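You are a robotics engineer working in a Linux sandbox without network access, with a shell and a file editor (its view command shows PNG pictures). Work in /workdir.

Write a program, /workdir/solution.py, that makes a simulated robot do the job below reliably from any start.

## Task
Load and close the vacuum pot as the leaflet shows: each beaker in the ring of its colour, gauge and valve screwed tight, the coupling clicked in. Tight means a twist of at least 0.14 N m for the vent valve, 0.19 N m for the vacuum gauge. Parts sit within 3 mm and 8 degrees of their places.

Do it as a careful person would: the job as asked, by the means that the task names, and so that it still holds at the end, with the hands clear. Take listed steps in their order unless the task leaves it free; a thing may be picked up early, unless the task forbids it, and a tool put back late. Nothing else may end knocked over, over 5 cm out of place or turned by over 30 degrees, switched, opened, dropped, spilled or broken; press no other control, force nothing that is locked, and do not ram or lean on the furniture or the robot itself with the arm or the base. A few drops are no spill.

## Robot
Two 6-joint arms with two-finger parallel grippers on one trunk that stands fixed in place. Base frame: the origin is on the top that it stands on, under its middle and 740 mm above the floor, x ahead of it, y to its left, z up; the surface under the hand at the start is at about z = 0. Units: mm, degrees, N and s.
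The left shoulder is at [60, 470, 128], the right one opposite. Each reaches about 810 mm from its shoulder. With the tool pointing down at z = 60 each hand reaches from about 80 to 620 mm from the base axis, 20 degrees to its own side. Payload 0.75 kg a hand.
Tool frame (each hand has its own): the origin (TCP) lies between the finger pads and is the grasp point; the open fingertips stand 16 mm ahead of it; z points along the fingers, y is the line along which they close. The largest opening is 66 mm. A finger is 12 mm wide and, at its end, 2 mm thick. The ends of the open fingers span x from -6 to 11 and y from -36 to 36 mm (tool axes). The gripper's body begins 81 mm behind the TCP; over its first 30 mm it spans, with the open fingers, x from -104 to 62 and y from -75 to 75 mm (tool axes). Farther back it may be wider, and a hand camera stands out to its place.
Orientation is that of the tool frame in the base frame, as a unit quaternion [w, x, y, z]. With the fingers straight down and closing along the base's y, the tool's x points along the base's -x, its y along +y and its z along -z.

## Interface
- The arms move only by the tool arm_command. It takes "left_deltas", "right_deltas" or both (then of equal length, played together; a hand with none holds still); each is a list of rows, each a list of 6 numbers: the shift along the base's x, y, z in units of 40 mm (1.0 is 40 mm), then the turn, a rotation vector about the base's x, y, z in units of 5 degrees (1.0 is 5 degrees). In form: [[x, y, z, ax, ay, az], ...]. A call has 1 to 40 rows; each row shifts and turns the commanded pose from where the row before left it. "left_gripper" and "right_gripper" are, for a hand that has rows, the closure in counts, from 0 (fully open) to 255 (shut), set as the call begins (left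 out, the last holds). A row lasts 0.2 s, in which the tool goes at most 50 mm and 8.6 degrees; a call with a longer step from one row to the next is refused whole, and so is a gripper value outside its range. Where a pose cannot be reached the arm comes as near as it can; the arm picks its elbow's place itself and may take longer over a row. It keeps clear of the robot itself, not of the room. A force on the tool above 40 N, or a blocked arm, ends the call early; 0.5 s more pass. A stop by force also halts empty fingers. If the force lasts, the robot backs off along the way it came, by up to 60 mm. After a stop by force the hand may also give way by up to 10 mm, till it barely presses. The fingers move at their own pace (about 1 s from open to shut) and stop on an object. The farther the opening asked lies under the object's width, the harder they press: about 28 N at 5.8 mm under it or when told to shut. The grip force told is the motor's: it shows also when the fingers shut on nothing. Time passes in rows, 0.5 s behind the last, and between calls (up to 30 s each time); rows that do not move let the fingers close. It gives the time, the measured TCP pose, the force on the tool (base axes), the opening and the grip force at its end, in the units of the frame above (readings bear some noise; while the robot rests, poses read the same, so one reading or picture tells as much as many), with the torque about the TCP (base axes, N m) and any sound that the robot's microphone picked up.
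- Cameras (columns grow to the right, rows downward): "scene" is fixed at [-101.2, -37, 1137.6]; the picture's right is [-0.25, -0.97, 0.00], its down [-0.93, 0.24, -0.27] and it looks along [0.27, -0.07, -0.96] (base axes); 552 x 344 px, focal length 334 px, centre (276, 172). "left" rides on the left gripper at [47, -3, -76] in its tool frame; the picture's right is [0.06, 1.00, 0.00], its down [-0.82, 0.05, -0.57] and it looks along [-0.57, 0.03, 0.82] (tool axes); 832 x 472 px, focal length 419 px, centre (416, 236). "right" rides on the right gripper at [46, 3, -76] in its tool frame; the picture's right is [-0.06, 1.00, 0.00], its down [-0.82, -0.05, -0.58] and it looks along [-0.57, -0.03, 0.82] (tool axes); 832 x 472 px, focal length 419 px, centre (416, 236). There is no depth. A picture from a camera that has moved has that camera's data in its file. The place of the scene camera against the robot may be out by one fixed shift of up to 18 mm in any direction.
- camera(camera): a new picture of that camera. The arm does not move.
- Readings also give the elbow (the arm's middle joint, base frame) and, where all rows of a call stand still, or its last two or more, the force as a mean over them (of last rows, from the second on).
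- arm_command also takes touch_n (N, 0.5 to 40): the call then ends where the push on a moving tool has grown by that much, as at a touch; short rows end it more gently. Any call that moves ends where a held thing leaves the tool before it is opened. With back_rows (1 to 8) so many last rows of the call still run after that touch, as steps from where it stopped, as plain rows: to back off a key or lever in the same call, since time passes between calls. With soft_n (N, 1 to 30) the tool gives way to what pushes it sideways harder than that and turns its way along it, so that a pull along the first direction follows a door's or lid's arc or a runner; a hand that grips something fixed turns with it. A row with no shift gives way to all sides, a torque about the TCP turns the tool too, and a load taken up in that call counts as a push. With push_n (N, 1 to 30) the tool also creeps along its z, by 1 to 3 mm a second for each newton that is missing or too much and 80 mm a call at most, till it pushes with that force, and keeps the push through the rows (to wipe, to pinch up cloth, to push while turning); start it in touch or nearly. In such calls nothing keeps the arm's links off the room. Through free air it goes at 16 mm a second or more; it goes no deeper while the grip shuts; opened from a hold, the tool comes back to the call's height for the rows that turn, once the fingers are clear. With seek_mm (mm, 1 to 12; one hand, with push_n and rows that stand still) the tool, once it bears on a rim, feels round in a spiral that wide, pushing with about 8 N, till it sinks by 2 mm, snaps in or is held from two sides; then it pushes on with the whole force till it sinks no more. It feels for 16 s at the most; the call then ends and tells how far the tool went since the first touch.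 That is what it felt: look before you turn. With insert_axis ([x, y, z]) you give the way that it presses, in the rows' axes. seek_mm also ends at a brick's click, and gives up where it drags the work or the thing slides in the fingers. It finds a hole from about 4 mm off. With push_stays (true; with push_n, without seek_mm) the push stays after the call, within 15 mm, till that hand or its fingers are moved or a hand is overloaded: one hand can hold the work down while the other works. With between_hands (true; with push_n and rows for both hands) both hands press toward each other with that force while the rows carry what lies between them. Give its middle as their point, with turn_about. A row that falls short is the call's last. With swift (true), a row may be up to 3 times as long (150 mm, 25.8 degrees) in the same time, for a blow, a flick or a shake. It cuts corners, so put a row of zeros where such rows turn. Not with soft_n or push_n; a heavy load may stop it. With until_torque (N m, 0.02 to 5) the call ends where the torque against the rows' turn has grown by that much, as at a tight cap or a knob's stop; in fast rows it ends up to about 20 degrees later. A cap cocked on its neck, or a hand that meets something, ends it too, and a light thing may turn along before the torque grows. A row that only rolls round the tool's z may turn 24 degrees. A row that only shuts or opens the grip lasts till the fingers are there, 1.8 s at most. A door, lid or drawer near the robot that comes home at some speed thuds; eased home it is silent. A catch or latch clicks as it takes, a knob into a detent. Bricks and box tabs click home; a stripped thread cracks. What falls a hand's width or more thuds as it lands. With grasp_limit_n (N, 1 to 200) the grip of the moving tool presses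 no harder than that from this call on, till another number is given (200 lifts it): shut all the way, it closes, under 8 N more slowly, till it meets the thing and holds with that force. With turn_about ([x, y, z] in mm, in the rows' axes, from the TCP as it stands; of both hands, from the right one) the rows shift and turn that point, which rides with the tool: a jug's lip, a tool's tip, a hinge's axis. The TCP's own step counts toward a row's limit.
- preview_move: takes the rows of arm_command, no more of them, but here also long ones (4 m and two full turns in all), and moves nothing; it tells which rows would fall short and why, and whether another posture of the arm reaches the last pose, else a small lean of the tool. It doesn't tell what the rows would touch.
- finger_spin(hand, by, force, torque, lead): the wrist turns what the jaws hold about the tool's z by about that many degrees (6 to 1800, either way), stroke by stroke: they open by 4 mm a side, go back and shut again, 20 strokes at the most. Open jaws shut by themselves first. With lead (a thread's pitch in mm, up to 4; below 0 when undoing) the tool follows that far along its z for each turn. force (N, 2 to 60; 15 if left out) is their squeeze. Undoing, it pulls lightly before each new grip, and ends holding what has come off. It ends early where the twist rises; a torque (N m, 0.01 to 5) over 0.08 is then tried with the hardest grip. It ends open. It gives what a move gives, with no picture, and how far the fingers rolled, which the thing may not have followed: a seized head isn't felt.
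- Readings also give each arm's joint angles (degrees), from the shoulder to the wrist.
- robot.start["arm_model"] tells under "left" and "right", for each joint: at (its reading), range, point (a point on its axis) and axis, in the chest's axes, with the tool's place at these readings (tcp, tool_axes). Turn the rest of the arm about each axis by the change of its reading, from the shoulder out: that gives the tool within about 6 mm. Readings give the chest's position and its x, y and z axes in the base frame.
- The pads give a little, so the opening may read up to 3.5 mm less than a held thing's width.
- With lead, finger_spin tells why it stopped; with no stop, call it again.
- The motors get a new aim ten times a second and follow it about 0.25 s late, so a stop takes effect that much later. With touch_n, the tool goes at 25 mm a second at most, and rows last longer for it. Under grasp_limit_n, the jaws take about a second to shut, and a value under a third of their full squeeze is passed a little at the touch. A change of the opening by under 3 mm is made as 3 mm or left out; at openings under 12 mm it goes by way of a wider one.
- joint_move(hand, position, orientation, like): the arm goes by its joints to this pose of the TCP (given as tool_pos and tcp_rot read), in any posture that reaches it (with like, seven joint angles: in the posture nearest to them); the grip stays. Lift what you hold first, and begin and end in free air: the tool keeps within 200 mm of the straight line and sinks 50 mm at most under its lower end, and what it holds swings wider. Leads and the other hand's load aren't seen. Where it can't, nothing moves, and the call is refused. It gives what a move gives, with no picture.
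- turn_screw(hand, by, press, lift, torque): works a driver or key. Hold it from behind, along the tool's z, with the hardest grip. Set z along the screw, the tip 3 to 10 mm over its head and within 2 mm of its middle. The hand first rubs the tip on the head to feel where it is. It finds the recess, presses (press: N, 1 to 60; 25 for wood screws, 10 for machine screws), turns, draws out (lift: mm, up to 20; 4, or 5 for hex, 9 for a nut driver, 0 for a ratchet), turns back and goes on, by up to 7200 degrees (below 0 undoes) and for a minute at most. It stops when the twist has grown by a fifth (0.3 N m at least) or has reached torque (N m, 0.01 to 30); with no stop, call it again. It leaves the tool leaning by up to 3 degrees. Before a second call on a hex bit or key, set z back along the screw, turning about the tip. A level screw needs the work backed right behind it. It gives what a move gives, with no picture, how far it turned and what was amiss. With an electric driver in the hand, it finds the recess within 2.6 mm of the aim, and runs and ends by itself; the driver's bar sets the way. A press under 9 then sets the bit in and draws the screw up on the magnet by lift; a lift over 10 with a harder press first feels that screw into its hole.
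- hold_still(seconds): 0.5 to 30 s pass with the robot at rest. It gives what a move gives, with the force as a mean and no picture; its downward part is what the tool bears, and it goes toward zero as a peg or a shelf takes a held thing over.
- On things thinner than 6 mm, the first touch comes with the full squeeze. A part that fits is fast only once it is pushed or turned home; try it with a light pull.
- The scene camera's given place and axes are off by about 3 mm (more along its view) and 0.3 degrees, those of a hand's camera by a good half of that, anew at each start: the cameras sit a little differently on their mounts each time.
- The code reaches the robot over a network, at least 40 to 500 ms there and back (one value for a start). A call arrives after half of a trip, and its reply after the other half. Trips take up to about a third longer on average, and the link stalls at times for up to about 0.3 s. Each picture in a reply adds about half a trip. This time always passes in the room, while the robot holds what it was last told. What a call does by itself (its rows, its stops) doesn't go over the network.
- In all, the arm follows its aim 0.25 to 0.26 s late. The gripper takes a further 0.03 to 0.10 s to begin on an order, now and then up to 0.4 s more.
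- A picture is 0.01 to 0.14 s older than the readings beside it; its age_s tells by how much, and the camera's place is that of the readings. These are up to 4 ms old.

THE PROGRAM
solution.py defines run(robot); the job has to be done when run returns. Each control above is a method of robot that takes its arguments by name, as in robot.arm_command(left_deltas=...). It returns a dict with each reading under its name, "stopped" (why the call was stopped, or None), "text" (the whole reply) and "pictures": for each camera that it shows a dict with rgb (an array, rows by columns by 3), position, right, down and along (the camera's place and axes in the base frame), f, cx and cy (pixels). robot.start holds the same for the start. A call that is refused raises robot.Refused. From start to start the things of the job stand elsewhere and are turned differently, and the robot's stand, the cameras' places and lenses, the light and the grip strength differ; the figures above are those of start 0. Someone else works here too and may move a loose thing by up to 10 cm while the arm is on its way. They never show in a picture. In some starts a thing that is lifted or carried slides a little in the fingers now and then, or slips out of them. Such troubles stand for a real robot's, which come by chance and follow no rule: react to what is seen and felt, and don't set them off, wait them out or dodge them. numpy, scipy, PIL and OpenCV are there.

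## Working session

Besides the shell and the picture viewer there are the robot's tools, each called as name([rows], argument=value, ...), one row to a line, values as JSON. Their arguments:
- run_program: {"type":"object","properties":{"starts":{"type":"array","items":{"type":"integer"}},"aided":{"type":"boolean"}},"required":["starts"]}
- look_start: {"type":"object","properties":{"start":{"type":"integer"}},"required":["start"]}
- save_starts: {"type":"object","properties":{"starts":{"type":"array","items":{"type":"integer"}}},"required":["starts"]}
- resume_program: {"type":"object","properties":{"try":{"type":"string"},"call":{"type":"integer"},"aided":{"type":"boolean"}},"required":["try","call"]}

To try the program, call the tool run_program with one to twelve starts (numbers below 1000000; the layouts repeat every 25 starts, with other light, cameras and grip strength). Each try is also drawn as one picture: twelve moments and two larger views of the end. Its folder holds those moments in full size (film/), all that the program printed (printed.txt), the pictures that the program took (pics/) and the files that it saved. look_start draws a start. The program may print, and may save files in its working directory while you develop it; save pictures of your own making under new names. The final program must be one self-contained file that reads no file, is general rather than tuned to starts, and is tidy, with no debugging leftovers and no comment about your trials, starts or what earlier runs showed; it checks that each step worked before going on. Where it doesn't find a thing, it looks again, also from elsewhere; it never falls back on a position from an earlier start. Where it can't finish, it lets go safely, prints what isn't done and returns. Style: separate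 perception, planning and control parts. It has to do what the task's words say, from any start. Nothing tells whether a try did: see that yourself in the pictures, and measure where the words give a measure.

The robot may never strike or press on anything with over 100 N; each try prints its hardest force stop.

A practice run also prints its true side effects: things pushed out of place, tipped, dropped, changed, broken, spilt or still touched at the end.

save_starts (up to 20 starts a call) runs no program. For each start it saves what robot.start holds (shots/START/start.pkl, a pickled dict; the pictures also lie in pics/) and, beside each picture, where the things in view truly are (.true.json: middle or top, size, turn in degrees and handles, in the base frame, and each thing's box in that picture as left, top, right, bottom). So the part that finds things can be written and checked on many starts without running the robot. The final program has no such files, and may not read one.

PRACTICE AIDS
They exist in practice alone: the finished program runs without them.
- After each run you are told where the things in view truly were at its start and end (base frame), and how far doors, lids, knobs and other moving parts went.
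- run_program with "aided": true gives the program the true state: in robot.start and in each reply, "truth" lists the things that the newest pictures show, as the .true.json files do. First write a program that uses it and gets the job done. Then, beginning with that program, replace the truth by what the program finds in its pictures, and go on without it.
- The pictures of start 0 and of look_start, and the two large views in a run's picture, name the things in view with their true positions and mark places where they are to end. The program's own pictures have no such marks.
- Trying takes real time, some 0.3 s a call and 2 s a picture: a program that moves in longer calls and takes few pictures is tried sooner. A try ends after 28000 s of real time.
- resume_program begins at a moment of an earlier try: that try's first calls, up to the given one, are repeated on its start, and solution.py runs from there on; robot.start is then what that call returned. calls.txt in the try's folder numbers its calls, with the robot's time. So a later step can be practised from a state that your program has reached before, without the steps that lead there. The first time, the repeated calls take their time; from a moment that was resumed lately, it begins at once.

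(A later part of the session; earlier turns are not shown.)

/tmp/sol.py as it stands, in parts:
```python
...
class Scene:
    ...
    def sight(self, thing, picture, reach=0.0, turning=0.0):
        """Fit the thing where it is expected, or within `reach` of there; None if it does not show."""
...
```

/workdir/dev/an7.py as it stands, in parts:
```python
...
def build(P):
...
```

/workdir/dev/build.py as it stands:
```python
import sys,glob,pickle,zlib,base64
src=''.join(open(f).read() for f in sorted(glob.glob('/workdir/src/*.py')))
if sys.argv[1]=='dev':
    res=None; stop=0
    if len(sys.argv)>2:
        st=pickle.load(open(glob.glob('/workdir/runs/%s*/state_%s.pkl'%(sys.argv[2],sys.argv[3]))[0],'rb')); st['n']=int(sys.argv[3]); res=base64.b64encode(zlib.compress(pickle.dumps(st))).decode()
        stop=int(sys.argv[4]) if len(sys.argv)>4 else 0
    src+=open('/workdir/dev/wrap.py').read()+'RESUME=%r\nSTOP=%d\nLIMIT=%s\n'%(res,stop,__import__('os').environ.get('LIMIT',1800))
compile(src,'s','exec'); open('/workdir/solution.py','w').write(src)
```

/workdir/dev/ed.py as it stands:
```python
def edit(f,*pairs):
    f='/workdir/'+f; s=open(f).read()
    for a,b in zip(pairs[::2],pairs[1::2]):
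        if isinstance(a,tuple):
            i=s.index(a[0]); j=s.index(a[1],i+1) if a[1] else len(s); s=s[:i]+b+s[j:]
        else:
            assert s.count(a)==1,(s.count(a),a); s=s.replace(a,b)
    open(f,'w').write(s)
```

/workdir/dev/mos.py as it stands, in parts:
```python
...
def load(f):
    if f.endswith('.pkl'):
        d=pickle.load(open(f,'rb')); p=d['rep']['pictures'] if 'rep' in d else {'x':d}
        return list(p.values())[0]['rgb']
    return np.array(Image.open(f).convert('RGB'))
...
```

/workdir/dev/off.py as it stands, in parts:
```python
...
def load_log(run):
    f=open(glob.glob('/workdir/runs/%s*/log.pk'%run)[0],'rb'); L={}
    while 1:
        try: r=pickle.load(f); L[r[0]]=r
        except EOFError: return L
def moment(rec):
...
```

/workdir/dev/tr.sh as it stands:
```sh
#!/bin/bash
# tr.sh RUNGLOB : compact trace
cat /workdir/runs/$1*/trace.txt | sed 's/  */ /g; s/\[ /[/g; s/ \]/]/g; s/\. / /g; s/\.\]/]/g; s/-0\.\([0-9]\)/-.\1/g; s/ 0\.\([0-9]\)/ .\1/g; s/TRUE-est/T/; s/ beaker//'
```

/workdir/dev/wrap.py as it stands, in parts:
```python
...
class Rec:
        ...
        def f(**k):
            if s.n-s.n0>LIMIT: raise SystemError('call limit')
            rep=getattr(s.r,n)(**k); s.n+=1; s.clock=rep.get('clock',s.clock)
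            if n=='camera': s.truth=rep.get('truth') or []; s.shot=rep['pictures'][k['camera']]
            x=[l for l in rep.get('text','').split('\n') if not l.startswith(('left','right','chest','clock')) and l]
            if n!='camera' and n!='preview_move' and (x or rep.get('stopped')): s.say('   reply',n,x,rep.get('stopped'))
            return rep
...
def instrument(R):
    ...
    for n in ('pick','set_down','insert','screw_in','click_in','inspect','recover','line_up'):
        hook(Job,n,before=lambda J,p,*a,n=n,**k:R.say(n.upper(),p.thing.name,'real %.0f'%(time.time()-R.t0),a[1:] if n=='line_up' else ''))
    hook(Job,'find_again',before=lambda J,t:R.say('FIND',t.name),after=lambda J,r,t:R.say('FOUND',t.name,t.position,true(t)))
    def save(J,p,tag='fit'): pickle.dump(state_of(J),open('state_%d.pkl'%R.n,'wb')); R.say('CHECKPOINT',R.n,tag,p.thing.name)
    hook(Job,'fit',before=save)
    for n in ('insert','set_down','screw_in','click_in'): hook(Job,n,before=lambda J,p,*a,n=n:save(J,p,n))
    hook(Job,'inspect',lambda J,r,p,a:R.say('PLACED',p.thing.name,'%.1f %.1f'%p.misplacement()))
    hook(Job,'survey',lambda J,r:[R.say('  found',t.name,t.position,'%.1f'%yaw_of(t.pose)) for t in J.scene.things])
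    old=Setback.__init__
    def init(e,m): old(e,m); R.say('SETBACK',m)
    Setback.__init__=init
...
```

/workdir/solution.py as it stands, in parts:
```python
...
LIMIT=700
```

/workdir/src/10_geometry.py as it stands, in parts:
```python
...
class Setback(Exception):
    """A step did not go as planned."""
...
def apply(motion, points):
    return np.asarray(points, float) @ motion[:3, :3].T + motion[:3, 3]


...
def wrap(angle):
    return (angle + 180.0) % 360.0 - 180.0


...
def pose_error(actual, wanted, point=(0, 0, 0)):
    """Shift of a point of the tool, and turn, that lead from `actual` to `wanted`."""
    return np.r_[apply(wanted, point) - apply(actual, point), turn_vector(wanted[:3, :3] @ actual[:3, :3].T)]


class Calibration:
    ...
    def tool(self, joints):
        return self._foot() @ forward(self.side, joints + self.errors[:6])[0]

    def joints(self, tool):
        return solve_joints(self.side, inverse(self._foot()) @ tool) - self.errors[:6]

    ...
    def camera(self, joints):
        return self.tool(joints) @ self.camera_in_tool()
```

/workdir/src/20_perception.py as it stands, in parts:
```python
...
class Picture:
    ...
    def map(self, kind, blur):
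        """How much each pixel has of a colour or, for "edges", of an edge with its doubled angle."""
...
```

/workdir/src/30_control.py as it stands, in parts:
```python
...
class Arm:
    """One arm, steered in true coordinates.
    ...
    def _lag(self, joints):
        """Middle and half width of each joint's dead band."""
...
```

```bash
cd /workdir; dev/tr.sh 036 | grep -vE "obs pot|grip" | cut -c1-140 | awk '$1>=741' | grep -vE " move " | head -120
```

```text
741 928 roll [2 0] r [210.4 -29.3 138.8] h-72 f[3 2 9] tw0.43 w44.6
742 930 INSPECT vacuum gauge real 301 
745 932 obs vacuum gauge r #745 sup .96 n174 s1 [210.7 -29 101.9] tilt .3 T [-9.7 -3.1 .1] y0 t0 z102
745 932 obs lid r #745 sup .85 n203 s10 [210.7 -28.8 68.1] tilt .1 T [-9.7 -3.3 -.1] y-0 t0 z68
745 932 PLACED vacuum gauge .6 .0
745 932 CHECKPOINT 745 fit vent valve
745 932 PICK vent valve real 306 
751 947 obs vent valve r #751 sup .85 n91 s1 [44.8 -186.9 15] tilt .0 T [-9.8 -3.1 -0] y0 t0 z15
755 950 obs vent valve r #755 sup .80 n91 s2 [44.8 -186.9 15.1] tilt .0 T [-9.8 -3.1 -.1] y0 t0 z15
757 953 settle r [43.8 -186.7 98.3] h93 f[0 1 -2] tw-.09 w43.5 e [-1 .3 .3 -.1 .1 -.1]
760 956 obs vent valve r #760 sup .84 n90 s2 [44.7 -187 15.1] tilt .0 T [-9.7 -3 -.1] y0 t0 z15
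766 962 settle r [45.1 -187.2 52.7] h93 f[-1 -2 -2] tw-.10 w43.5 e [0.4 -.2 -.4 -.5 -.1 -.1]
768 965 CHECKPOINT 768 insert vent valve
768 965 INSERT vent valve real 326 
768 965 LINE_UP vent valve real 326 (10.0, 182.45804808981677, 5.0, array([0., 0., 0]))
772 975 obs vent valve H r #772 sup .90 n58 s14 [206.8 32.4 169.9] tilt 1.2 T [-9.5 -3.7 -.3] y0 t1 z169
772 975 obs lid r #772 sup .89 n244 s1 [210.6 -28.4 68.1] tilt .1 T [-9.6 -3.7 -.1] y-0 t0 z68
775 980 obs vent valve H r #775 sup .91 n58 s3 [206.4 33.1 116.3] tilt .2 T [-9.3 -3.1 -.3] y0 t0 z116
775 980 obs lid r #775 sup .74 n106 s3 [210.4 -28.4 68.1] tilt .1 T [-9.4 -3.7 -.1] y-0 t0 z68
777 984 settle r [208.6 31.2 153.9] h179 f[5 20 3] tw0.00 w24.8 e [-0 -.1 -.3 -.7 -.3 -3.5]
779 985 obs vent valve H r #779 sup .89 n56 s0 [207.9 32 116.8] tilt .7 T [-9.6 -3.1 -1.3] y0 t1 z116
779 985 obs lid r #779 sup .75 n102 s2 [210.5 -28.5 68.1] tilt .1 T [-9.4 -3.6 -.1] y-0 t0 z68
785 992 settle r [208.5 31.4 155.8] h-176 f[-1 -6 -2] tw-.01 w24.8 e [-.1 .3 1.7 -.4 -.9 1.2]
787 993 obs vent valve H r #787 sup .93 n58 s2 [208 32.2 119.2] tilt 1.2 T [-8.5 -3.2 -.7] y0 t1 z118
787 993 obs lid r #787 sup .85 n124 s2 [210.8 -28.5 68.1] tilt .1 T [-9.7 -3.5 -.1] y-0 t0 z68
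801 1008 settle r [208.6 30.8 154.4] h175 f[2 8 -2] tw0.03 w24.8 e [0 -.2 .4 -.4 -.8 -7.9]
803 1008 obs vent valve H r #803 sup .88 n58 s0 [208.3 32 117.6] tilt 1.0 T [-9 -4 -.6] y0 t1 z117
803 1008 obs lid r #803 sup .84 n94 s0 [210.7 -28.5 68.1] tilt .1 T [-9.7 -3.5 -.1] y-0 t0 z68
813 1019 sink [9.8 3] r [207.9 32.7 149.5] h175 f[-0 -3 5] tw0.01 w24.8
816 1022 back_off [4.4] r [206.7 33.5 155] h175 f[4 14 -0] tw0.00 w24.8
816 1022 LINE_UP vent valve real 381 (10.0, 182.45804808981677, 5.0, array([0., 0., 0]))
819 1025 obs vent valve H r #819 sup .93 n58 s-2 [206.6 33.4 117.2] tilt .7 T [-9.4 -3.2 -.7] y0 t1 z116
819 1025 obs lid r #819 sup .86 n101 s2 [210.7 -28.4 68.1] tilt .1 T [-9.7 -3.6 -.1] y-0 t0 z68
822 1029 settle r [208.6 30.7 154.3] h179 f[2 5 1] tw0.00 w24.8 e [0.1 -.3 .4 -.3 -.5 -3.8]
824 1030 obs vent valve H r #824 sup .93 n58 s-0 [208.1 31.4 118.4] tilt .7 T [-8.9 -3.4 -.9] y0 t1 z117
824 1030 obs lid r #824 sup .83 n105 s1 [210.7 -28.4 68.1] tilt .1 T [-9.7 -3.7 -.1] y-1 t0 z68
835 1042 sink [10.6 3] r [208.1 31.9 149] h178 f[-1 -8 3] tw0.02 w24.8
838 1044 back_off [4.8] r [206.6 33.3 154.8] h178 f[4 14 -0] tw-.01 w24.8
838 1044 LINE_UP vent valve real 402 (10.0, 182.45804808981677, 5.0, array([0.2, -.2, 0]))
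841 1046 obs vent valve H r #841 sup .93 n58 s-1 [206.6 33.5 117.5] tilt .5 T [-9.5 -3.3 -1] y0 t1 z116
841 1046 obs lid r #841 sup .85 n102 s3 [210.8 -28.4 68] tilt .1 T [-9.7 -3.7 -0] y-0 t0 z68
843 1050 settle r [208.8 30.9 154.6] h-177 f[0 2 1] tw-.06 w24.8 e [-.1 -0 .8 -.4 -.6 .4]
845 1051 obs vent valve H r #845 sup .96 n57 s-1 [207.5 32 117.6] tilt .8 T [-9.2 -3 -.6] y0 t1 z117
845 1051 obs lid r #845 sup .81 n113 s-1 [210.7 -28.4 68] tilt .1 T [-9.7 -3.6 -0] y-0 t0 z68
847 1054 settle r [208.6 31.1 154.7] h-179 f[1 6 1] tw0.01 w24.8 e [-.1 .2 1 -.4 -.8 -1.4]
849 1055 obs vent valve H r #849 sup .96 n57 s-1 [208.3 31.6 118] tilt 1.1 T [-8.9 -3.6 -1.5] y0 t1 z117
849 1055 obs lid r #849 sup .89 n109 s-0 [210.7 -28.5 68] tilt .2 T [-9.7 -3.5 -0] y-0 t0 z68
858 1065 sink [10.3 3] r [207.8 32.2 149.2] h-179 f[0 -1 7] tw-.01 w24.8
861 1068 back_off [4.5] r [207.3 33.3 155.1] h-179 f[5 18 2] tw0.00 w24.8
861 1068 LINE_UP vent valve real 426 (10.0, 182.45804808981677, 5.0, array([0.5, -.2, 0]))
863 1069 obs vent valve H r #863 sup .91 n58 s-2 [206 34.1 118.6] tilt 1.2 T [-9.5 -3.1 -1.1] y0 t1 z117
863 1069 obs lid r #863 sup .85 n103 s-2 [210.8 -28.4 68] tilt .2 T [-9.8 -3.7 -0] y-0 t0 z68
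879 1085 settle r [208.5 31.4 153.3] h-178 f[5 19 4] tw-.02 w24.8 e [-.4 .1 -.4 -.9 -.8 -.3]
881 1086 obs vent valve H r #881 sup .96 n57 s0 [208.2 31.9 116.4] tilt 1.2 T [-8.8 -3 -1.9] y0 t1 z115
881 1086 obs lid r #881 sup .86 n110 s-1 [210.7 -28.4 68] tilt .2 T [-9.7 -3.6 -0] y-0 t0 z68
897 1102 settle r [208.7 31.2 154.1] h177 f[0 -0 -8] tw0.01 w24.8 e [0.1 0 .5 -.9 -1.1 -5.4]
899 1103 obs vent valve H r #899 sup .95 n57 s-0 [208.4 31.7 117.8] tilt 1.6 T [-9.9 -2.9 -.8] y0 t1 z117
899 1103 obs lid r #899 sup .89 n100 s1 [210.7 -28.3 68] tilt .2 T [-9.7 -3.8 -0] y-0 t0 z68
915 1119 settle r [207.2 31.6 153.6] h178 f[2 6 4] tw-.03 w24.8 e [-1.4 .1 0 -1.1 -1.2 -4.2]
917 1120 obs vent valve H r #917 sup .96 n57 s-0 [207 31.2 117.2] tilt 1.7 T [-9.5 -3.6 -1.7] y0 t1 z116
917 1120 obs lid r #917 sup .84 n110 s0 [210.8 -28.4 68] tilt .2 T [-9.8 -3.6 -0] y-0 t0 z68
927 1131 settle r [209.7 31 155.4] h-177 f[-0 1 1] tw-.04 w24.8 e [0.3 .1 1.8 -.3 -.1 .1]
929 1132 obs vent valve H r #929 sup .88 n57 s-0 [208.2 31.9 118.7] tilt .4 T [-9.1 -2.9 -.7] y0 t1 z118
929 1132 obs lid r #929 sup .82 n116 s-1 [210.8 -28.3 68] tilt .2 T [-9.7 -3.8 -0] y-0 t0 z68
938 1141 settle r [209.2 31.8 152.7] h-178 f[-4 -11 -3] tw0.00 w24.8 e [-0 .3 -.9 -1 -.1 -.6]
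940 1142 obs vent valve H r #940 sup .93 n57 s-1 [208.3 31.7 116.5] tilt .7 T [-9.2 -3 -.5] y0 t0 z116
940 1142 obs lid r #940 sup .82 n112 s2 [210.6 -28.3 68] tilt .2 T [-9.5 -3.8 -0] y-0 t0 z68
948 1151 sink [8.8 3] r [207.7 33.1 149.6] h-178 f[-2 -7 2] tw0.02 w24.8
951 1154 back_off [4] r [205.4 33.2 152.6] h-178 f[2 8 -4] tw0.04 w24.8
951 1154 LINE_UP vent valve real 511 (10.0, 182.45804808981677, 5.0, array([0.5, -.2, 0]))
954 1156 obs vent valve H r #954 sup .86 n57 s-2 [206.2 33.2 114.4] tilt .2 T [-9.2 -3.2 -1.9] y0 t1 z113
954 1156 obs lid r #954 sup .87 n97 s0 [210.6 -28.4 68] tilt .2 T [-9.6 -3.6 0] y-0 t0 z68
970 1173 settle r [208.7 30.1 155.3] h-179 f[1 -0 -5] tw-.02 w24.8 e [-.2 -1.2 1.8 -1 -.6 -1.7]
972 1174 obs vent valve H r #972 sup .93 n57 s-2 [207.4 30.5 119.1] tilt 1.1 T [-9.1 -3.7 -1.1] y0 t1 z118
972 1174 obs lid r #972 sup .88 n127 s0 [210.9 -28.3 68] tilt .2 T [-9.8 -3.8 0] y-0 t0 z68
988 1190 settle r [208.4 31.4 153.1] h-179 f[2 4 -4] tw-.07 w24.8 e [-.4 -.3 -.4 -1.2 -1 -1]
990 1191 obs vent valve H r #990 sup .96 n57 s-0 [208.8 31.4 116.7] tilt 1.6 T [-9.3 -3.7 -.7] y0 t1 z116
990 1191 obs lid r #990 sup .89 n116 s-0 [210.8 -28.3 68] tilt .2 T [-9.8 -3.8 0] y-0 t0 z68
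1006 1207 settle r [207.2 31.9 152.9] h178 f[-2 -7 -2] tw-.02 w24.8 e [-1.4 .3 -.6 -1 -1.1 -4.3]
1008 1208 obs vent valve H r #1008 sup .95 n57 s1 [205.1 31.6 116.6] tilt 1.6 T [-9.6 -2.9 -1.1] y0 t1 z115
1008 1208 obs lid r #1008 sup .86 n107 s-0 [210.8 -28.3 68] tilt .2 T [-9.7 -3.7 0] y-1 t0 z68
1012 1213 settle r [209 31.4 153.3] h-176 f[2 4 -0] tw0.01 w24.8 e [0.1 0 -.2 -.8 -.5 1.9]
1014 1214 obs vent valve H r #1014 sup .96 n57 s0 [207.4 31.6 116.6] tilt .8 T [-9.2 -2.8 -.6] y0 t1 z116
1014 1214 obs lid r #1014 sup .89 n123 s0 [210.6 -28.4 68] tilt .2 T [-9.6 -3.7 0] y-0 t0 z68
1015 1216 settle r [208.6 31.5 153.8] h179 f[-0 0 -1] tw0.06 w24.8 e [-.1 .2 .3 -.7 -.7 -3.5]
1017 1217 obs vent valve H r #1017 sup .93 n57 s-1 [207.5 32 117.3] tilt .9 T [-9.1 -3.2 -1.8] y0 t1 z116
1017 1217 obs lid r #1017 sup .92 n104 s0 [210.8 -28.2 68] tilt .2 T [-9.8 -3.8 0] y-0 t0 z68
1033 1234 settle r [210.2 31.8 156.9] h180 f[1 1 -6] tw-.07 w24.8 e [2 .3 3.4 -.8 -1.7 -2.7]
1045 1244 sink [12.6 3] r [209.1 34.1 149.7] h180 f[-1 -4 5] tw-.01 w24.8
1049 1248 back_off [3.8] r [207.5 34.8 156.2] h-180 f[2 6 -3] tw0.05 w24.8
1049 1248 LINE_UP vent valve real 605 (10.0, 182.45804808981677, 5.0, array([0.5, -.2, 0]))
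1052 1250 obs vent valve H r #1052 sup .86 n57 s-2 [205.5 34.2 116] tilt .2 T [-9.5 -3.2 -1] y0 t1 z115
1052 1250 obs lid r #1052 sup .85 n98 s2 [210.5 -28.3 68] tilt .2 T [-9.5 -3.8 0] y-0 t0 z68
1068 1266 settle r [208.4 32.3 153.6] h-177 f[3 11 -2] tw-.01 w24.8 e [-.1 1.1 .1 -.4 -1 .5]
1070 1267 obs vent valve H r #1070 sup .88 n57 s-0 [208.1 33 117.1] tilt 1.3 T [-9.6 -2.9 -1.6] y0 t1 z116
1070 1267 obs lid r #1070 sup .89 n110 s0 [210.6 -28.5 68] tilt .2 T [-9.6 -3.6 0] y-0 t0 z68
1086 1283 settle r [208.2 31.2 152.8] h180 f[6 20 4] tw0.03 w24.8 e [0 .1 -.7 -.6 -1.5 -2.6]
1088 1284 obs vent valve H r #1088 sup .91 n57 s0 [206.8 32 115.1] tilt 1.9 T [-9.1 -3.1 -1.6] y0 t2 z114
1088 1284 obs lid r #1088 sup .89 n101 s-1 [210.6 -28.4 68] tilt .2 T [-9.5 -3.7 0] y-0 t0 z68
1092 1290 settle r [208.7 30.7 153.9] h176 f[1 9 -3] tw0.01 w24.8 e [-.3 -0 .4 -0 -0 -6.8]
1094 1290 obs vent valve H r #1094 sup .95 n57 s-0 [207.3 31.5 117.8] tilt .5 T [-9.1 -3.4 -1.3] y0 t1 z116
1094 1290 obs lid r #1094 sup .84 n100 s0 [210.6 -28.4 68] tilt .2 T [-9.6 -3.7 0] y-0 t0 z68
1110 1306 settle r [209 32.3 155.3] h-176 f[-1 -8 -7] tw-.01 w24.8 e [0.4 1.1 1.8 -.5 -.8 1.3]
1112 1307 obs vent valve H r #1112 sup .88 n57 s-0 [207.1 33.2 118.9] tilt 1.1 T [-9.7 -3.3 -.9] y0 t1 z118
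1112 1307 obs lid r #1112 sup .85 n126 s0 [210.7 -28.6 68] tilt .2 T [-9.6 -3.4 0] y-0 t0 z68
1128 1324 settle r [208.5 31.3 153.6] h-176 f[6 23 4] tw-.01 w24.8 e [0.2 .3 .1 -.7 -1.3 1]
1130 1325 obs vent valve H r #1130 sup .96 n56 s0 [207.8 32.1 117.1] tilt 1.7 T [-9.2 -3.2 -1.1] y0 t2 z116
1130 1325 obs lid r #1130 sup .85 n123 s-1 [210.6 -28.5 68] tilt .2 T [-9.6 -3.6 0] y-0 t0 z68
1143 1338 settle r [209 31 152.6] h-178 f[4 19 2] tw-.01 w24.8 e [-.3 -0 -.8 -.4 .2 -.4]
1150 1345 sink [8.3 3] r [207.9 31.2 150.1] h-178 f[1 3 4] tw0.00 w24.8
1153 1348 back_off [3.3] r [206.4 31 154.4] h-178 f[3 11 -2] tw0.00 w24.8
1153 1348 LINE_UP vent valve real 691 (10.0, 182.45804808981677, 5.0, array([0.5, -.2, 0]))
1155 1348 obs vent valve H r #1155 sup .95 n56 s-1 [204.8 31.3 118.1] tilt .4 T [-8.8 -3.4 -1.1] y0 t0 z117
1155 1348 obs lid r #1155 sup .79 n124 s1 [210.7 -28.4 68] tilt .2 T [-9.7 -3.6 0] y-0 t0 z68
1171 1364 settle r [208 31.6 151.2] h-179 f[-0 -2 -7] tw0.02 w24.6 e [-.7 -0 -2.3 -1.2 -.7 -1.7]
1173 1366 obs vent valve H r #1173 sup .98 n56 s-1 [207.1 31.9 114.8] tilt 1.3 T [-9.7 -3.2 -.8] y0 t1 z114
1173 1366 obs lid r #1173 sup .88 n107 s-0 [210.8 -28.4 68] tilt .2 T [-9.8 -3.7 0] y-0 t0 z68
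1189 1382 settle r [207.4 31.8 151.7] h-177 f[1 4 -3] tw0.03 w24.6 e [-1 -.1 -1.7 -1.5 -1.4 1]
1191 1383 obs vent valve H r #1191 sup .98 n56 s-0 [205.5 32.1 115.4] tilt 2.0 T [-8.9 -3.5 -1.9] y0 t2 z114
1191 1383 obs lid r #1191 sup .89 n125 s-0 [210.7 -28.2 68] tilt .2 T [-9.6 -3.8 0] y-0 t0 z68
```

```bash
cd /workdir
cat > /tmp/e.py <<'E'
exec(open('/workdir/dev/ed.py').read())
edit('dev/wrap.py',"    old=Setback.__init__\n",'''    jf=open('joints.txt','w'); play=Arm._play
    def played(A,aims,*a,**k):
        import sys as _s
        q=A.joints.copy(); t=A.tool[:3,3]; mid=A._lag(q)[0]; play(A,aims,*a,**k); f=_s._getframe(1); nm=f.f_code.co_name
        if nm=='_follow': nm=f.f_back.f_code.co_name
        F=lambda v:' '.join('%5.2f'%x for x in v)
        print(R.n,A.side[0],nm[:6].ljust(6),'| ask',F(A.aim-q-mid),'| dq',F(A.joints-q),'| dx',F(A.tool[:3,3]-t),'| q',F(A.joints),'| b',F(A.bias[1:3]),'| t %.2f'%R.clock,file=jf,flush=True)
    Arm._play=played
    old=Setback.__init__
''')
E
python /tmp/e.py; LIMIT=130 python dev/build.py dev 036 768
```

```text
(no output)
```

resume_program(try="runs/036_start113", call=768, aided=true)

```text
start 113: the program ran to its end; ended at 1127 s after 131 calls; force stops 0; side effects: vp valve is still touched; picture: runs/037_start113/film.png
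truly, at the start (base frame, mm): vacuum pot middle [202.0, -32.0, 37.0], turned -88.0 degrees; beaker carrier middle [70.0, 166.0, 37.0], turned -88.0 degrees; red resin beaker middle [236.0, -311.0, 34.0], turned -90.0 degrees; red resin beaker middle [236.0, -239.0, 34.0], turned -90.0 degrees; grey resin beaker middle [164.0, -239.0, 34.0], turned -90.0 degrees; white resin beaker middle [164.0, -311.0, 34.0], turned -90.0 degrees; sealing ring middle [200.0, -275.0, 14.0], turned -90.0 degrees; acrylic lid middle [203.0, 289.0, 30.0], turned -88.0 degrees; vacuum gauge middle [35.0, -265.0, 36.0], turned -90.0 degrees; vent valve middle [35.0, -190.0, 36.0], turned -90.0 degrees; hose coupling middle [35.0, -340.0, 37.0], turned -90.0 degrees; vacuum pot leaflet middle [439.0, -7.0, 133.0], turned -87.0 degrees; vacuum lid board middle [145.0, 237.0, 4.0], turned -88.0 degrees; beaker board middle [150.0, -275.0, 13.0], turned -90.0 degrees
truly, at the end (base frame, mm): vacuum pot middle [202.0, -32.0, 37.0], turned -88.0 degrees; beaker carrier middle [202.0, -34.0, 37.0], turned -88.0 degrees; red resin beaker middle [173.0, -65.0, 38.0], turned -84.0 degrees; red resin beaker middle [231.0, -1.0, 38.0], turned -101.0 degrees; grey resin beaker middle [234.0, -63.0, 38.0], turned -17.0 degrees; white resin beaker middle [170.0, -5.0, 38.0], turned -7.0 degrees; sealing ring middle [202.0, -32.0, 75.0], turned -86.0 degrees; acrylic lid middle [202.0, -31.0, 90.0], turned -87.0 degrees; vacuum gauge middle [202.0, -31.0, 123.0], turned 5.0 degrees; vent valve middle [199.0, 29.0, 123.0], turned -12.0 degrees; hose coupling middle [35.0, -340.0, 37.0], turned -90.0 degrees; vacuum pot leaflet middle [439.0, -7.0, 133.0], turned -87.0 degrees; vacuum lid board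 middle [145.0, 237.0, 4.0], turned -88.0 degrees; beaker board middle [150.0, -275.0, 13.0], turned -90.0 degrees
ide + "_deltas": rows[first:first + 40]}, **options)
  File "solution.py", line 817, in _order
    reply = control(**arguments)
  File "solution.py", line 1654, in f
    if s.n-s.n0>LIMIT: raise SystemError('call limit')
                       ^^^^^^^^^^^^^^^^^^^^^^^^^^^^^^^
SystemError: call limit
```

```bash
cd /workdir; cut -c1-160 runs/037*/joints.txt | sed 's/| q .*| b/| b/' | head -60; head -4 runs/037*/joints.txt | cut -c115-200;  dev/tr.sh 037 | grep -vE "obs pot|grip| move" | cut -c1-140 | head -60
```

```text
771 r move   | ask  0.34 -8.01 -17.72  0.05 24.81  0.07 | dq  0.38 -7.25 -17.25 -0.07 24.55  0.34 | dx -0.55  0.17 121.77 | q 95.16 -13.67 109.92 -0.39 85.35  4
772 r move   | ask -20.96 49.49 -68.59 -0.49 17.27 -110.77 | dq -20.84 48.80 -67.60 -0.48 16.64 -110.52 | dx 166.30 216.88  3.18 | q 74.32 35.13 42.31 -0.87 101
773 r relax  | ask  0.00 -0.00  0.00  0.00  0.00  0.00 | dq  0.01  0.10 -0.52 -0.10  0.38 -0.01 | dx  0.29 -0.07  1.79 | q 74.33 35.23 41.79 -0.97 102.37 -105.9
775 r move   | ask -0.59 -4.11 16.31  1.37 -14.06 -0.48 | dq -0.48 -2.75 15.07  1.08 -13.18 -0.29 | dx  0.47  0.67 -53.48 | q 73.85 32.49 56.86  0.11 89.19 -106
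776 r relax  | ask  0.00 -0.00 -0.00  0.00  0.00  0.00 | dq  0.01 -0.07  0.34 -0.11 -0.18  0.00 | dx  0.12 -0.64 -1.18 | q 73.86 32.42 57.21  0.00 89.01 -106.18
778 r nudge  | ask -0.01  0.07 -0.34  0.47  0.18  3.25 | dq  0.02  0.00 -0.33  0.48  0.37  3.00 | dx -1.79  0.34  1.71 | q 73.88 32.42 56.88  0.49 89.38 -103.18
779 r nudge  | ask -0.02  1.05 -0.49 -0.51 -0.19 -3.72 | dq  0.01 -0.03 -0.02 -0.50 -0.10 -3.30 | dx  1.71 -0.10  0.38 | q 73.89 32.38 56.86 -0.02 89.28 -106.49
780 r nudge  | ask -0.03  1.44 -0.47  0.45 -0.09  1.80 | dq -0.03  0.03 -0.06  0.51 -0.28  1.52 | dx -1.10  1.54  0.14 | q 73.85 32.41 56.80  0.49 89.00 -104.97
781 r nudge  | ask -0.00  1.42  0.47 -0.51  0.19 -1.76 | dq  0.02  0.10  0.09 -0.40  0.09 -1.21 | dx  1.00 -0.88 -1.40 | q 73.87 32.51 56.90  0.09 89.09 -106.18
782 r nudge  | ask -0.02  1.32  0.37  0.31  0.10 -3.87 | dq -0.01  0.01  0.20  0.02  0.01 -3.63 | dx -0.13 -0.70 -1.21 | q 73.86 32.52 57.10  0.11 89.09 -109.80
783 r nudge  | ask -0.01  1.31  0.16  0.46  0.10  6.25 | dq  0.03  0.05  0.05  0.33 -0.01  5.89 | dx -1.40  0.27 -0.74 | q 73.89 32.57 57.16  0.44 89.08 -103.91
784 r nudge  | ask -0.04  1.26 -0.63 -0.37  0.11 -3.11 | dq  0.02  0.03 -0.06 -0.13  0.03 -2.88 | dx  0.33  0.01  0.01 | q 73.90 32.60 57.10  0.31 89.12 -106.80
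785 r nudge  | ask -0.05 -0.29 -0.56 -0.39  0.07  3.67 | dq -0.02  0.01 -0.03 -0.11 -0.05  3.30 | dx  0.58  0.16  0.13 | q 73.89 32.61 57.06  0.20 89.06 -103.49
786 r relax  | ask  0.00 -0.00  0.00  0.00  0.00  0.00 | dq  0.00 -0.04  0.02 -0.16 -0.05  0.04 | dx  0.54 -0.05  0.26 | q 73.89 32.57 57.08  0.04 89.01 -103.46
788 r nudge  | ask -0.00  0.04 -0.02  0.43  0.05 -4.45 | dq -0.01 -0.03  0.03  0.46 -0.00 -3.94 | dx -1.44  0.30  0.15 | q 73.88 32.54 57.11  0.50 89.01 -107.40
789 r nudge  | ask  0.01  0.07 -0.05 -0.54  0.06  0.04 | dq -0.00 -0.01 -0.01 -0.20 -0.02 -0.17 | dx  0.72 -0.11  0.11 | q 73.87 32.53 57.10  0.30 88.99 -107.57
790 r nudge  | ask  0.01  0.08 -0.04 -0.34  0.07 -2.93 | dq  0.01 -0.01 -0.02 -0.11  0.01 -2.82 | dx  0.28 -0.05  0.16 | q 73.88 32.53 57.08  0.19 89.00 -110.39
791 r relax  | ask  0.00  0.00  0.00  0.00  0.00  0.00 | dq -0.00  0.02 -0.08  0.01  0.07 -0.00 | dx  0.01  0.04  0.25 | q 73.88 32.55 57.00  0.20 89.07 -110.39
793 r sink   | ask  0.00  0.75  0.00  0.00  0.00  0.00 | dq  0.00 -0.06 -0.01  0.08 -0.17 -0.04 | dx -0.11  0.64  0.66 | q 73.88 32.48 56.99  0.28 88.91 -110.42
794 r sink   | ask -0.00  0.96  0.01 -0.08  0.17  0.04 | dq  0.03  0.00  0.03 -0.28  0.02  0.01 | dx  0.64 -0.36 -0.19 | q 73.91 32.48 57.02  0.01 88.93 -110.41
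795 r sink   | ask -0.03  1.10 -0.02  0.19  0.15  0.03 | dq -0.00  0.02 -0.04  0.10  0.06 -0.00 | dx -0.32  0.03  0.01 | q 73.91 32.50 56.98  0.11 88.98 -110.42
796 r sink   | ask -0.02  1.22  0.02  0.09  0.09  0.03 | dq -0.01  0.08 -0.02 -0.00 -0.10 -0.00 | dx  0.19  0.39 -0.62 | q 73.90 32.58 56.97  0.11 88.89 -110.42
797 r sink   | ask -0.02  1.28  0.03  0.10  0.19  0.03 | dq -0.00  0.11  0.02  0.02  0.20  0.04 | dx -0.27 -0.65 -1.09 | q 73.90 32.69 56.98  0.13 89.08 -110.38
798 r sink   | ask -0.02  1.32  0.01  0.07 -0.01 -0.01 | dq -0.00  0.02 -0.02 -0.00 -0.02 -0.00 | dx  0.08  0.14 -0.09 | q 73.89 32.71 56.97  0.13 89.06 -110.38
799 r sink   | ask -0.01  1.44  0.03  0.08  0.01 -0.00 | dq  0.01  0.41 -0.01 -0.02  0.08 -0.03 | dx -0.09 -0.04 -3.61 | q 73.91 33.12 56.95  0.11 89.14 -110.42
800 r sink   | ask -0.03  1.18  0.05  0.09 -0.06  0.03 | dq  0.00  0.04 -0.07  0.00  0.06  0.00 | dx -0.01  0.05 -0.03 | q 73.91 33.16 56.88  0.11 89.20 -110.42
801 r sink   | ask -0.03  1.28  0.11  0.09 -0.12  0.03 | dq  0.01  0.00  0.02  0.00 -0.07  0.00 | dx -0.09  0.21 -0.11 | q 73.92 33.16 56.90  0.12 89.13 -110.41
802 r sink   | ask -0.04  1.42  0.09  0.09 -0.05  0.02 | dq -0.02  0.37 -0.02  0.09  0.07  0.03 | dx -0.15 -0.00 -3.20 | q 73.90 33.53 56.88  0.21 89.20 -110.38
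803 r sink   | ask -0.02  1.20  0.12 -0.01 -0.12 -0.01 | dq  0.00  0.01  0.00 -0.00 -0.00 -0.00 | dx -0.00  0.00 -0.09 | q 73.90 33.54 56.89  0.21 89.19 -110.38
804 r sink   | ask -0.02  1.34  0.11 -0.01 -0.12 -0.01 | dq  0.00  0.01 -0.01  0.00 -0.01  0.00 | dx -0.01  0.07  0.00 | q 73.90 33.54 56.88  0.21 89.18 -110.38
805 r relax  | ask  0.00 -0.00 -0.00  0.00  0.00  0.00 | dq -0.00  0.06 -0.11  0.00  0.10  0.00 | dx  0.01  0.04 -0.01 | q 73.90 33.60 56.77  0.21 89.28 -110.38
807 r relax  | ask  0.00 -0.00 -0.00  0.00  0.00  0.00 | dq  0.03 -0.06 -0.08  0.01  0.11  0.01 | dx -0.28 -0.03  1.01 | q 73.93 33.54 56.69  0.22 89.39 -110.37
808 r move   | ask -0.03  0.06  0.97 -0.01 -0.81 -0.01 | dq -0.04 -0.14  0.43  0.01 -0.47 -0.01 | dx  0.29  0.01 -1.00 | q 73.89 33.40 57.11  0.23 88.92 -110.39
809 r roll   | ask  0.01  0.19  0.76 -0.02 -0.55 260.39 | dq  0.13 -0.19  0.59 -0.00 -0.43 259.59 | dx -1.30 -0.29 -1.37 | q 74.02 33.21 57.70  0.23 88.50 149.2
810 r relax  | ask  0.00 -0.00 -0.00  0.00  0.00  0.00 | dq  0.01  0.02 -0.25 -0.20  0.30  0.22 | dx  0.52 -0.32  1.13 | q 74.03 33.23 57.45  0.03 88.80 149.43 
812 r relax  | ask  0.00 -0.00 -0.00  0.00  0.00  0.00 | dq -0.01  0.01 -0.26 -0.03  0.11 -0.10 | dx  0.32  0.46  1.33 | q 74.02 33.24 57.19  0.00 88.91 149.33 
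813 r roll   | ask  0.01 -0.01  0.26  0.03 -0.11 -299.23 | dq  0.02 -0.01  0.15  0.01 -0.27 -298.91 | dx -0.11  0.46 -0.67 | q 74.04 33.23 57.34  0.01 88.64 -14
814 r relax  | ask  0.00 -0.00 -0.00  0.00  0.00  0.00 | dq -0.01 -0.03  0.05 -0.10 -0.04 -0.00 | dx  0.38 -0.14 -0.01 | q 74.04 33.20 57.39 -0.09 88.59 -149.58
816 r nudge  | ask  0.01  2.39 -2.57  0.10  2.57  2.48 | dq -0.02  0.79 -1.81  0.01  2.02  2.28 | dx -0.02 -0.55  2.33 | q 74.02 33.98 55.58 -0.08 90.61 -147.30
817 r nudge  | ask  0.02  1.74 -0.71  0.09  0.55  0.20 | dq  0.03  0.40 -0.20  0.01  0.28  0.01 | dx -0.38 -0.07 -2.59 | q 74.06 34.38 55.39 -0.07 90.89 -147.29
818 r relax  | ask  0.00  0.00 -0.00  0.00  0.00  0.00 | dq  0.02  0.08 -0.21 -0.12  0.01  0.00 | dx  0.44  0.60  0.38 | q 74.07 34.47 55.18 -0.19 90.91 -147.29
819 r move   | ask -0.02 -0.08  1.04  0.12 -0.78 -0.00 | dq -0.00 -0.20  0.42  0.01 -0.48 -0.00 | dx  0.01  0.15 -0.39 | q 74.07 34.26 55.60 -0.18 90.43 -147.29
820 r roll   | ask -0.01  0.11  0.86  0.11 -0.54 297.29 | dq  0.04 -0.05  0.40  0.07 -0.34 296.47 | dx -0.61 -0.02 -1.65 | q 74.11 34.22 56.00 -0.11 90.09 149.1
821 r relax  | ask  0.00 -0.00 -0.00  0.00  0.00  0.00 | dq -0.00 -0.00  0.00 -0.10 -0.09  0.26 | dx  0.44  0.19 -0.01 | q 74.11 34.21 56.00 -0.21 90.00 149.45 
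822 r roll   | ask  0.00  0.00 -0.00  0.10  0.09 -299.71 | dq  0.01 -0.03 -0.25  0.10  0.18 -299.14 | dx -0.34  0.32  1.57 | q 74.11 34.19 55.75 -0.11 90.18 -14
823 r relax  | ask  0.00 -0.00  0.00  0.00  0.00  0.00 | dq  0.08 -0.01 -0.01 -0.20 -0.11  0.09 | dx  0.08  0.40  0.11 | q 74.19 34.18 55.74 -0.31 90.07 -149.60
825 r nudge  | ask -0.08  1.04  0.01 -0.09  0.52  2.62 | dq -0.01 -0.01  0.00  0.01  0.24  2.30 | dx -0.20 -0.81  0.05 | q 74.19 34.17 55.75 -0.29 90.31 -147.30
826 r nudge  | ask -0.07  1.48  0.00 -0.28  0.28  0.32 | dq  0.03  0.05  0.05 -0.37  0.00  0.40 | dx  0.93 -0.44 -0.75 | q 74.22 34.22 55.80 -0.66 90.31 -146.90
827 r relax  | ask  0.00  0.00 -0.00  0.00  0.00  0.00 | dq  0.02  0.19 -0.50 -0.05  0.29  0.01 | dx  0.16  0.73  0.91 | q 74.24 34.41 55.30 -0.71 90.60 -146.89
828 r move   | ask -0.02 -0.19  1.15  0.05 -0.89 -0.01 | dq  0.02 -0.32  0.58 -0.07 -0.60  0.12 | dx  0.03 -0.01 -0.11 | q 74.26 34.09 55.88 -0.78 90.00 -146.77
829 r roll   | ask -0.05  0.13  0.82  0.12 -0.53 296.77 | dq  0.15 -0.08  0.54  0.17 -0.50 296.38 | dx -1.88  0.39 -2.05 | q 74.41 34.01 56.42 -0.61 89.51 149.6
830 r relax  | ask  0.00 -0.00  0.00  0.00  0.00  0.00 | dq -0.01 -0.01 -0.02  0.00 -0.01 -0.07 | dx  0.10  0.06  0.18 | q 74.40 34.00 56.40 -0.61 89.50 149.53 
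831 r roll   | ask  0.01  0.01  0.02 -0.00  0.01 -299.46 | dq  0.02 -0.01  0.11  0.02 -0.18 -298.72 | dx -0.20  0.32 -0.50 | q 74.42 33.99 56.51 -0.59 89.32 -14
832 r relax  | ask  0.00 -0.00  0.00  0.00  0.00  0.00 | dq -0.01  0.00 -0.02 -0.09  0.09  0.01 | dx  0.29 -0.34  0.09 | q 74.41 33.99 56.49 -0.68 89.41 -149.18
834 r nudge  | ask  0.01  0.00  0.62 -0.28 -0.09  1.99 | dq  0.03 -0.03 -0.00 -0.29 -0.10  2.00 | dx  0.83  0.14  0.30 | q 74.44 33.96 56.49 -0.97 89.30 -147.18
835 r nudge  | ask -0.02  0.03  0.99  0.01  0.01 -0.55 | dq -0.01 -0.00  0.10  0.08  0.01 -0.39 | dx -0.30 -0.31 -0.52 | q 74.43 33.96 56.59 -0.89 89.32 -147.57
836 r nudge  | ask -0.01  0.03  1.06 -0.07  0.00 -0.16 | dq  0.00 -0.01  0.52  0.00 -0.01  0.00 | dx -0.52 -1.74 -2.68 | q 74.43 33.95 57.11 -0.89 89.31 -147.57
837 r nudge  | ask -0.01  0.04 -0.34 -0.07  0.01 -0.82 | dq  0.01  0.01 -0.17 -0.11  0.01 -0.21 | dx  0.42  0.47  0.84 | q 74.44 33.96 56.94 -0.99 89.32 -147.78
838 r nudge  | ask -0.02  0.03 -0.17  0.03  0.00 -0.78 | dq -0.02 -0.04 -0.17  0.01  0.07 -0.40 | dx  0.27  0.30  1.26 | q 74.42 33.92 56.77 -0.98 89.38 -148.18
839 r nudge  | ask -0.00  0.07 -0.00  0.02 -0.07 -0.01 | dq  0.01 -0.02  0.02  0.02 -0.08 -0.21 | dx -0.09  0.25  0.10 | q 74.43 33.90 56.79 -0.96 89.30 -148.39
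 121.77 | q 95.16 -13.67 109.92 -0.39 85.35  4.63 | b -0.13 -0.03 | t 969.40
0 216.88  3.18 | q 74.32 35.13 42.31 -0.87 101.99 -105.89 | b -0.14 -0.03 | t 976.20
1.79 | q 74.33 35.23 41.79 -0.97 102.37 -105.90 | b -0.05 -0.11 | t 977.00
 -53.48 | q 73.85 32.49 56.86  0.11 89.19 -106.18 | b -0.05 -0.11 | t 981.50
770 967 CHECKPOINT 770 fit vent valve
770 967 CHECKPOINT 770 insert vent valve
770 967 INSERT vent valve real 2 
770 967 LINE_UP vent valve real 2 (10.0, 182.45804808981677, 5.0, array([0., 0., 0]))
774 977 obs vent valve H r #774 sup .86 n58 s14 [208.9 30.6 171.3] tilt 1.4 T [-8.6 -3.9 -.8] y0 t2 z171
774 977 obs lid r #774 sup .91 n244 s0 [210.8 -28.6 68.1] tilt .1 T [-9.8 -3.5 -.1] y-0 t0 z68
777 982 obs vent valve H r #777 sup .95 n58 s2 [209.1 31 116.8] tilt .4 T [-9 -3.1 -.3] y0 t0 z116
777 982 obs lid r #777 sup .91 n117 s0 [210.7 -28.4 68.1] tilt .1 T [-9.7 -3.6 -.1] y-0 t0 z68
785 991 settle r [209.2 31.2 153.1] h180 f[2 5 -2] tw0.03 w24.8 e [-.1 -0 -1.1 -.7 .3 -2.7]
787 992 obs vent valve H r #787 sup .91 n58 s-0 [208.8 31.6 116.2] tilt .4 T [-8.7 -3.7 -.2] y0 t0 z116
787 992 obs lid r #787 sup .88 n106 s-0 [210.7 -28.6 68.1] tilt .1 T [-9.7 -3.4 -.1] y-0 t0 z68
790 996 settle r [209.3 31.3 153.8] h-173 f[-1 0 -2] tw-.04 w24.8 e [0.2 .1 -.3 -.7 -0 4.2]
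792 997 obs vent valve H r #792 sup .93 n58 s-1 [208.4 31.7 117] tilt .3 T [-9.3 -3.8 -0] y0 t0 z117
792 997 obs lid r #792 sup .80 n128 s3 [210.7 -28.3 68.1] tilt .1 T [-9.7 -3.8 -.1] y-1 t0 z68
804 1010 sink [9.3 3] r [209.2 31.9 145.7] h-173 f[-0 -2 6] tw0.02 w24.8
806 1011 obs vent valve H r #806 sup .93 n57 s3 [208.1 31.6 108.7] tilt 1.1 T [-9.1 -3 -.7] y0 t0 z108
806 1011 CHECKPOINT 806 screw_in vent valve
806 1011 SCREW_IN vent valve real 47 
809 1017 roll [260.4 1.1] r [207.9 31.6 144.3] h-73 f[-3 -8 -5] tw0.05 w25.1
811 1018 obs vent valve H r #811 sup .84 n57 s8 [208.8 31.3 108.6] tilt 1.1 T [-8.5 -3 -.1] y0 t1 z108
813 1024 roll [-299.3] r [208.6 32.2 146.2] h-134 f[4 15 4] tw-.03 w36.2
815 1025 obs vent valve r #815 sup .81 n91 s3 [209.4 32.1 107.9] tilt .7 T [-9.2 -2.9 -.9] y0 t0 z107
817 1028 settle r [208.6 31.4 145.9] h-136 f[-5 -19 -5] tw0.01 w36.2 e [-.4 -.4 1 .1 0 .1]
820 1033 roll [297.3 1.2] r [208.5 32.2 144.2] h-73 f[-0 -2 0] tw0.03 w25.4
822 1038 roll [-299.5] r [208.6 32.7 145.8] h-134 f[-2 -6 -4] tw0.01 w36.5
824 1039 obs vent valve r #824 sup .77 n91 s3 [209.3 32.5 106.2] tilt .7 T [-9.1 -3.3 -.2] y0 t0 z106
826 1042 settle r [209.4 31.8 145.2] h-137 f[-1 -2 4] tw0.04 w36.5 e [0.4 -.3 1.6 .3 -.6 -.1]
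829 1048 roll [296.9 1.2] r [207.7 32.9 144] h-73 f[-0 3 -0] tw0.05 w24.6
831 1053 roll [-299.5] r [207.6 33.3 143.7] h-134 f[1 -2 -3] tw0.00 w35.6
833 1054 obs vent valve r #833 sup .87 n91 s2 [208.8 32.2 104.9] tilt .7 T [-9.6 -3 .1] y0 t0 z105
843 1064 settle r [208.2 32.7 144.7] h-136 f[-6 -20 -6] tw0.04 w35.6 e [-.3 .8 2.3 -.1 -.8 .4]
846 1070 roll [297.1 1.2] r [207.7 32.5 143.1] h-73 f[4 16 11] tw0.04 w24.6
848 1075 roll [-299.5] r [206.9 32.2 142.9] h-134 f[-3 -7 -4] tw0.01 w35.6
850 1076 obs vent valve r #850 sup .85 n91 s0 [208.5 32.3 103.7] tilt .5 T [-9.4 -3.3 -.7] y0 t0 z103
853 1079 settle r [208.1 32.6 140.6] h-136 f[-3 -7 -0] tw-.02 w35.6 e [-.1 .4 -.5 .3 -.3 .7]
856 1085 roll [228.3 1] r [207.9 31.8 139.3] h-3 f[-3 -9 -0] tw0.00 w24.3
857 1086 roll [4 0] r [207.8 31.8 139.3] h-8 f[-1 -5 0] tw0.09 w24.3
858 1086 roll [4 0] r [207.8 31.9 139.3] h-12 f[-2 -6 -0] tw0.06 w24.3
859 1087 roll [4 0] r [207.9 31.9 139.3] h-16 f[-2 -5 0] tw0.10 w24.3
860 1088 roll [4 0] r [207.8 31.9 139.2] h-20 f[-2 -5 -0] tw0.02 w24.3
861 1089 roll [4 0] r [207.8 31.9 139.3] h-24 f[-2 -6 0] tw0.07 w24.3
862 1090 roll [4 0] r [207.9 32 139.2] h-28 f[-2 -5 0] tw0.05 w24.3
863 1091 roll [4 0] r [207.9 32.1 139.2] h-32 f[-1 -5 0] tw0.07 w24.3
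864 1092 roll [4 0] r [207.9 32.1 139.2] h-36 f[1 0 2] tw0.08 w24.3
865 1093 roll [4 0] r [207.9 32.1 139.1] h-40 f[0 -0 2] tw0.07 w24.3
866 1094 roll [4 0] r [207.9 32.1 139.1] h-43 f[-2 -5 0] tw0.07 w24.3
867 1094 roll [4 0] r [207.9 32.2 139.1] h-47 f[-1 -4 -0] tw0.05 w24.3
868 1095 roll [4 0] r [208 32.1 139.1] h-52 f[-2 -4 -0] tw0.06 w24.3
869 1096 roll [4 0] r [208 32.1 139.1] h-56 f[-0 -3 -1] tw0.04 w24.3
870 1097 roll [4 0] r [208 32.1 139] h-60 f[0 -4 0] tw0.07 w24.3
871 1098 roll [4 0] r [208 32.1 139] h-64 f[3 10 6] tw0.11 w24.3
872 1099 roll [4 0] r [208 32.1 139] h-68 f[4 10 6] tw0.12 w24.3
873 1100 roll [4 0] r [208 32.2 139] h-71 f[-1 -6 -1] tw0.19 w24.3
874 1101 roll [2 0] r [208.1 32.2 139] h-73 f[2 8 5] tw0.18 w24.3
875 1102 roll [2 0] r [208.2 32.2 138.9] h-75 f[3 9 6] tw0.21 w24.3
876 1102 roll [2 0] r [208.1 32.2 138.9] h-77 f[-0 -5 0] tw0.20 w24.3
877 1103 roll [2 0] r [208.1 32.2 138.9] h-79 f[-1 -5 1] tw0.23 w24.3
878 1104 roll [2 0] r [208.1 32.2 138.9] h-81 f[0 0 3] tw0.23 w24.3
879 1105 roll [2 0] r [208.1 32.2 138.9] h-83 f[-0 -0 3] tw0.30 w24.3
880 1106 roll [2 0] r [208.1 32.2 138.9] h-85 f[1 -1 2] tw0.31 w24.3
```

```bash
cd /workdir; export OMP_NUM_THREADS=1 OPENBLAS_NUM_THREADS=1; cat > /tmp/a.py <<'E'
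exec(open('/workdir/dev/off.py').read())
L=load_log('036'); ks=[k for k in L if 775<=k<=1191]
S0,T0,_=moment(L[ks[3]]); c=S0.arms['right'].calibration
A=[];B=[];D=[]
for k in ks:
    S,T,p=moment(L[k]); si=S.sight(T['lid'],p)
    if not si: continue
    port=apply(si.seen,[0,60,44]); q=S.arms['right'].joints
    a=apply(c.camera(p.joints),port); b=apply(c.camera(q),port)
    # along-ray projection onto z=112
    for P,qq,out in ((a,p.joints,A),(b,q,B)):
        e=c.camera(qq)[:3,3]; out.append(e+(P-e)*(112-e[2])/(P[2]-e[2]))
    D.append(np.r_[p.joints-q,pose_error(c.tool(q),c.tool(p.joints))[:3]])
A,B,D=map(np.array,(A,B,D)); print(len(A),A.std(0),B.std(0)); print(D.mean(0),D.std(0)); print(np.c_[A[:,:2],B[:,:2],D][:14])
log=pickle.load(open('/workdir/runs/030_start0/log.pkl','rb')); print([list(r.keys()) for n,k,r in log if n=='camera'][0])
E
python /tmp/a.py
```

```text
30 [0.09 0.1  0.  ] [0.17 0.11 0.  ]
[-0.01 -0.09  0.19 -0.12 -0.19 -0.03  0.48 -0.15 -0.14] [0.02 0.03 0.05 0.03 0.05 0.03 0.17 0.15 0.19]
[[208.02  31.72 207.55  31.77   0.01  -0.08   0.19  -0.12  -0.19  -0.03   0.28  -0.08  -0.23]
 [207.92  31.67 207.39  31.74  -0.    -0.06   0.11  -0.12  -0.13  -0.08   0.41  -0.09  -0.05]
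 [208.25  31.52 207.08  31.74  -0.05  -0.11   0.27  -0.14  -0.28  -0.09   0.87  -0.26  -0.44]
 [208.13  31.53 207.75  32.05   0.03  -0.12   0.14  -0.22  -0.04  -0.03   0.33  -0.52   0.32]
 [208.21  31.65 207.56  31.64  -0.03  -0.07   0.15  -0.06  -0.19  -0.06   0.52  -0.04  -0.17]
 [208.14  31.62 207.45  31.8   -0.    -0.09   0.18  -0.15  -0.18  -0.04   0.51  -0.2   -0.14]
 [208.1   31.68 207.24  31.85  -0.01  -0.09   0.23  -0.14  -0.23  -0.04   0.58  -0.19  -0.42]
 [208.25  31.63 207.68  31.89  -0.01  -0.1    0.22  -0.11  -0.18  -0.04   0.4   -0.28  -0.2 ]
 [208.14  31.46 207.4   31.74  -0.03  -0.15   0.26  -0.11  -0.23  -0.07   0.61  -0.34  -0.07]
 [208.25  31.76 207.47  31.91  -0.02  -0.08   0.17  -0.12  -0.17  -0.07   0.62  -0.18  -0.14]
 [208.2   31.61 207.48  31.62  -0.01  -0.05   0.16  -0.12  -0.19   0.01   0.5   -0.04  -0.34]
 [208.23  31.76 207.87  31.65   0.    -0.08   0.17  -0.07  -0.21  -0.02   0.23   0.05  -0.18]
 [208.14  31.58 207.25  31.72  -0.04  -0.11   0.24  -0.11  -0.25  -0.03   0.71  -0.19  -0.23]
 [208.17  31.8  207.46  31.53  -0.02  -0.05   0.12  -0.08  -0.22  -0.05   0.57   0.19  -0.14]]
['stopped', 'text', 'taken', 'truth', 'pictures']
```

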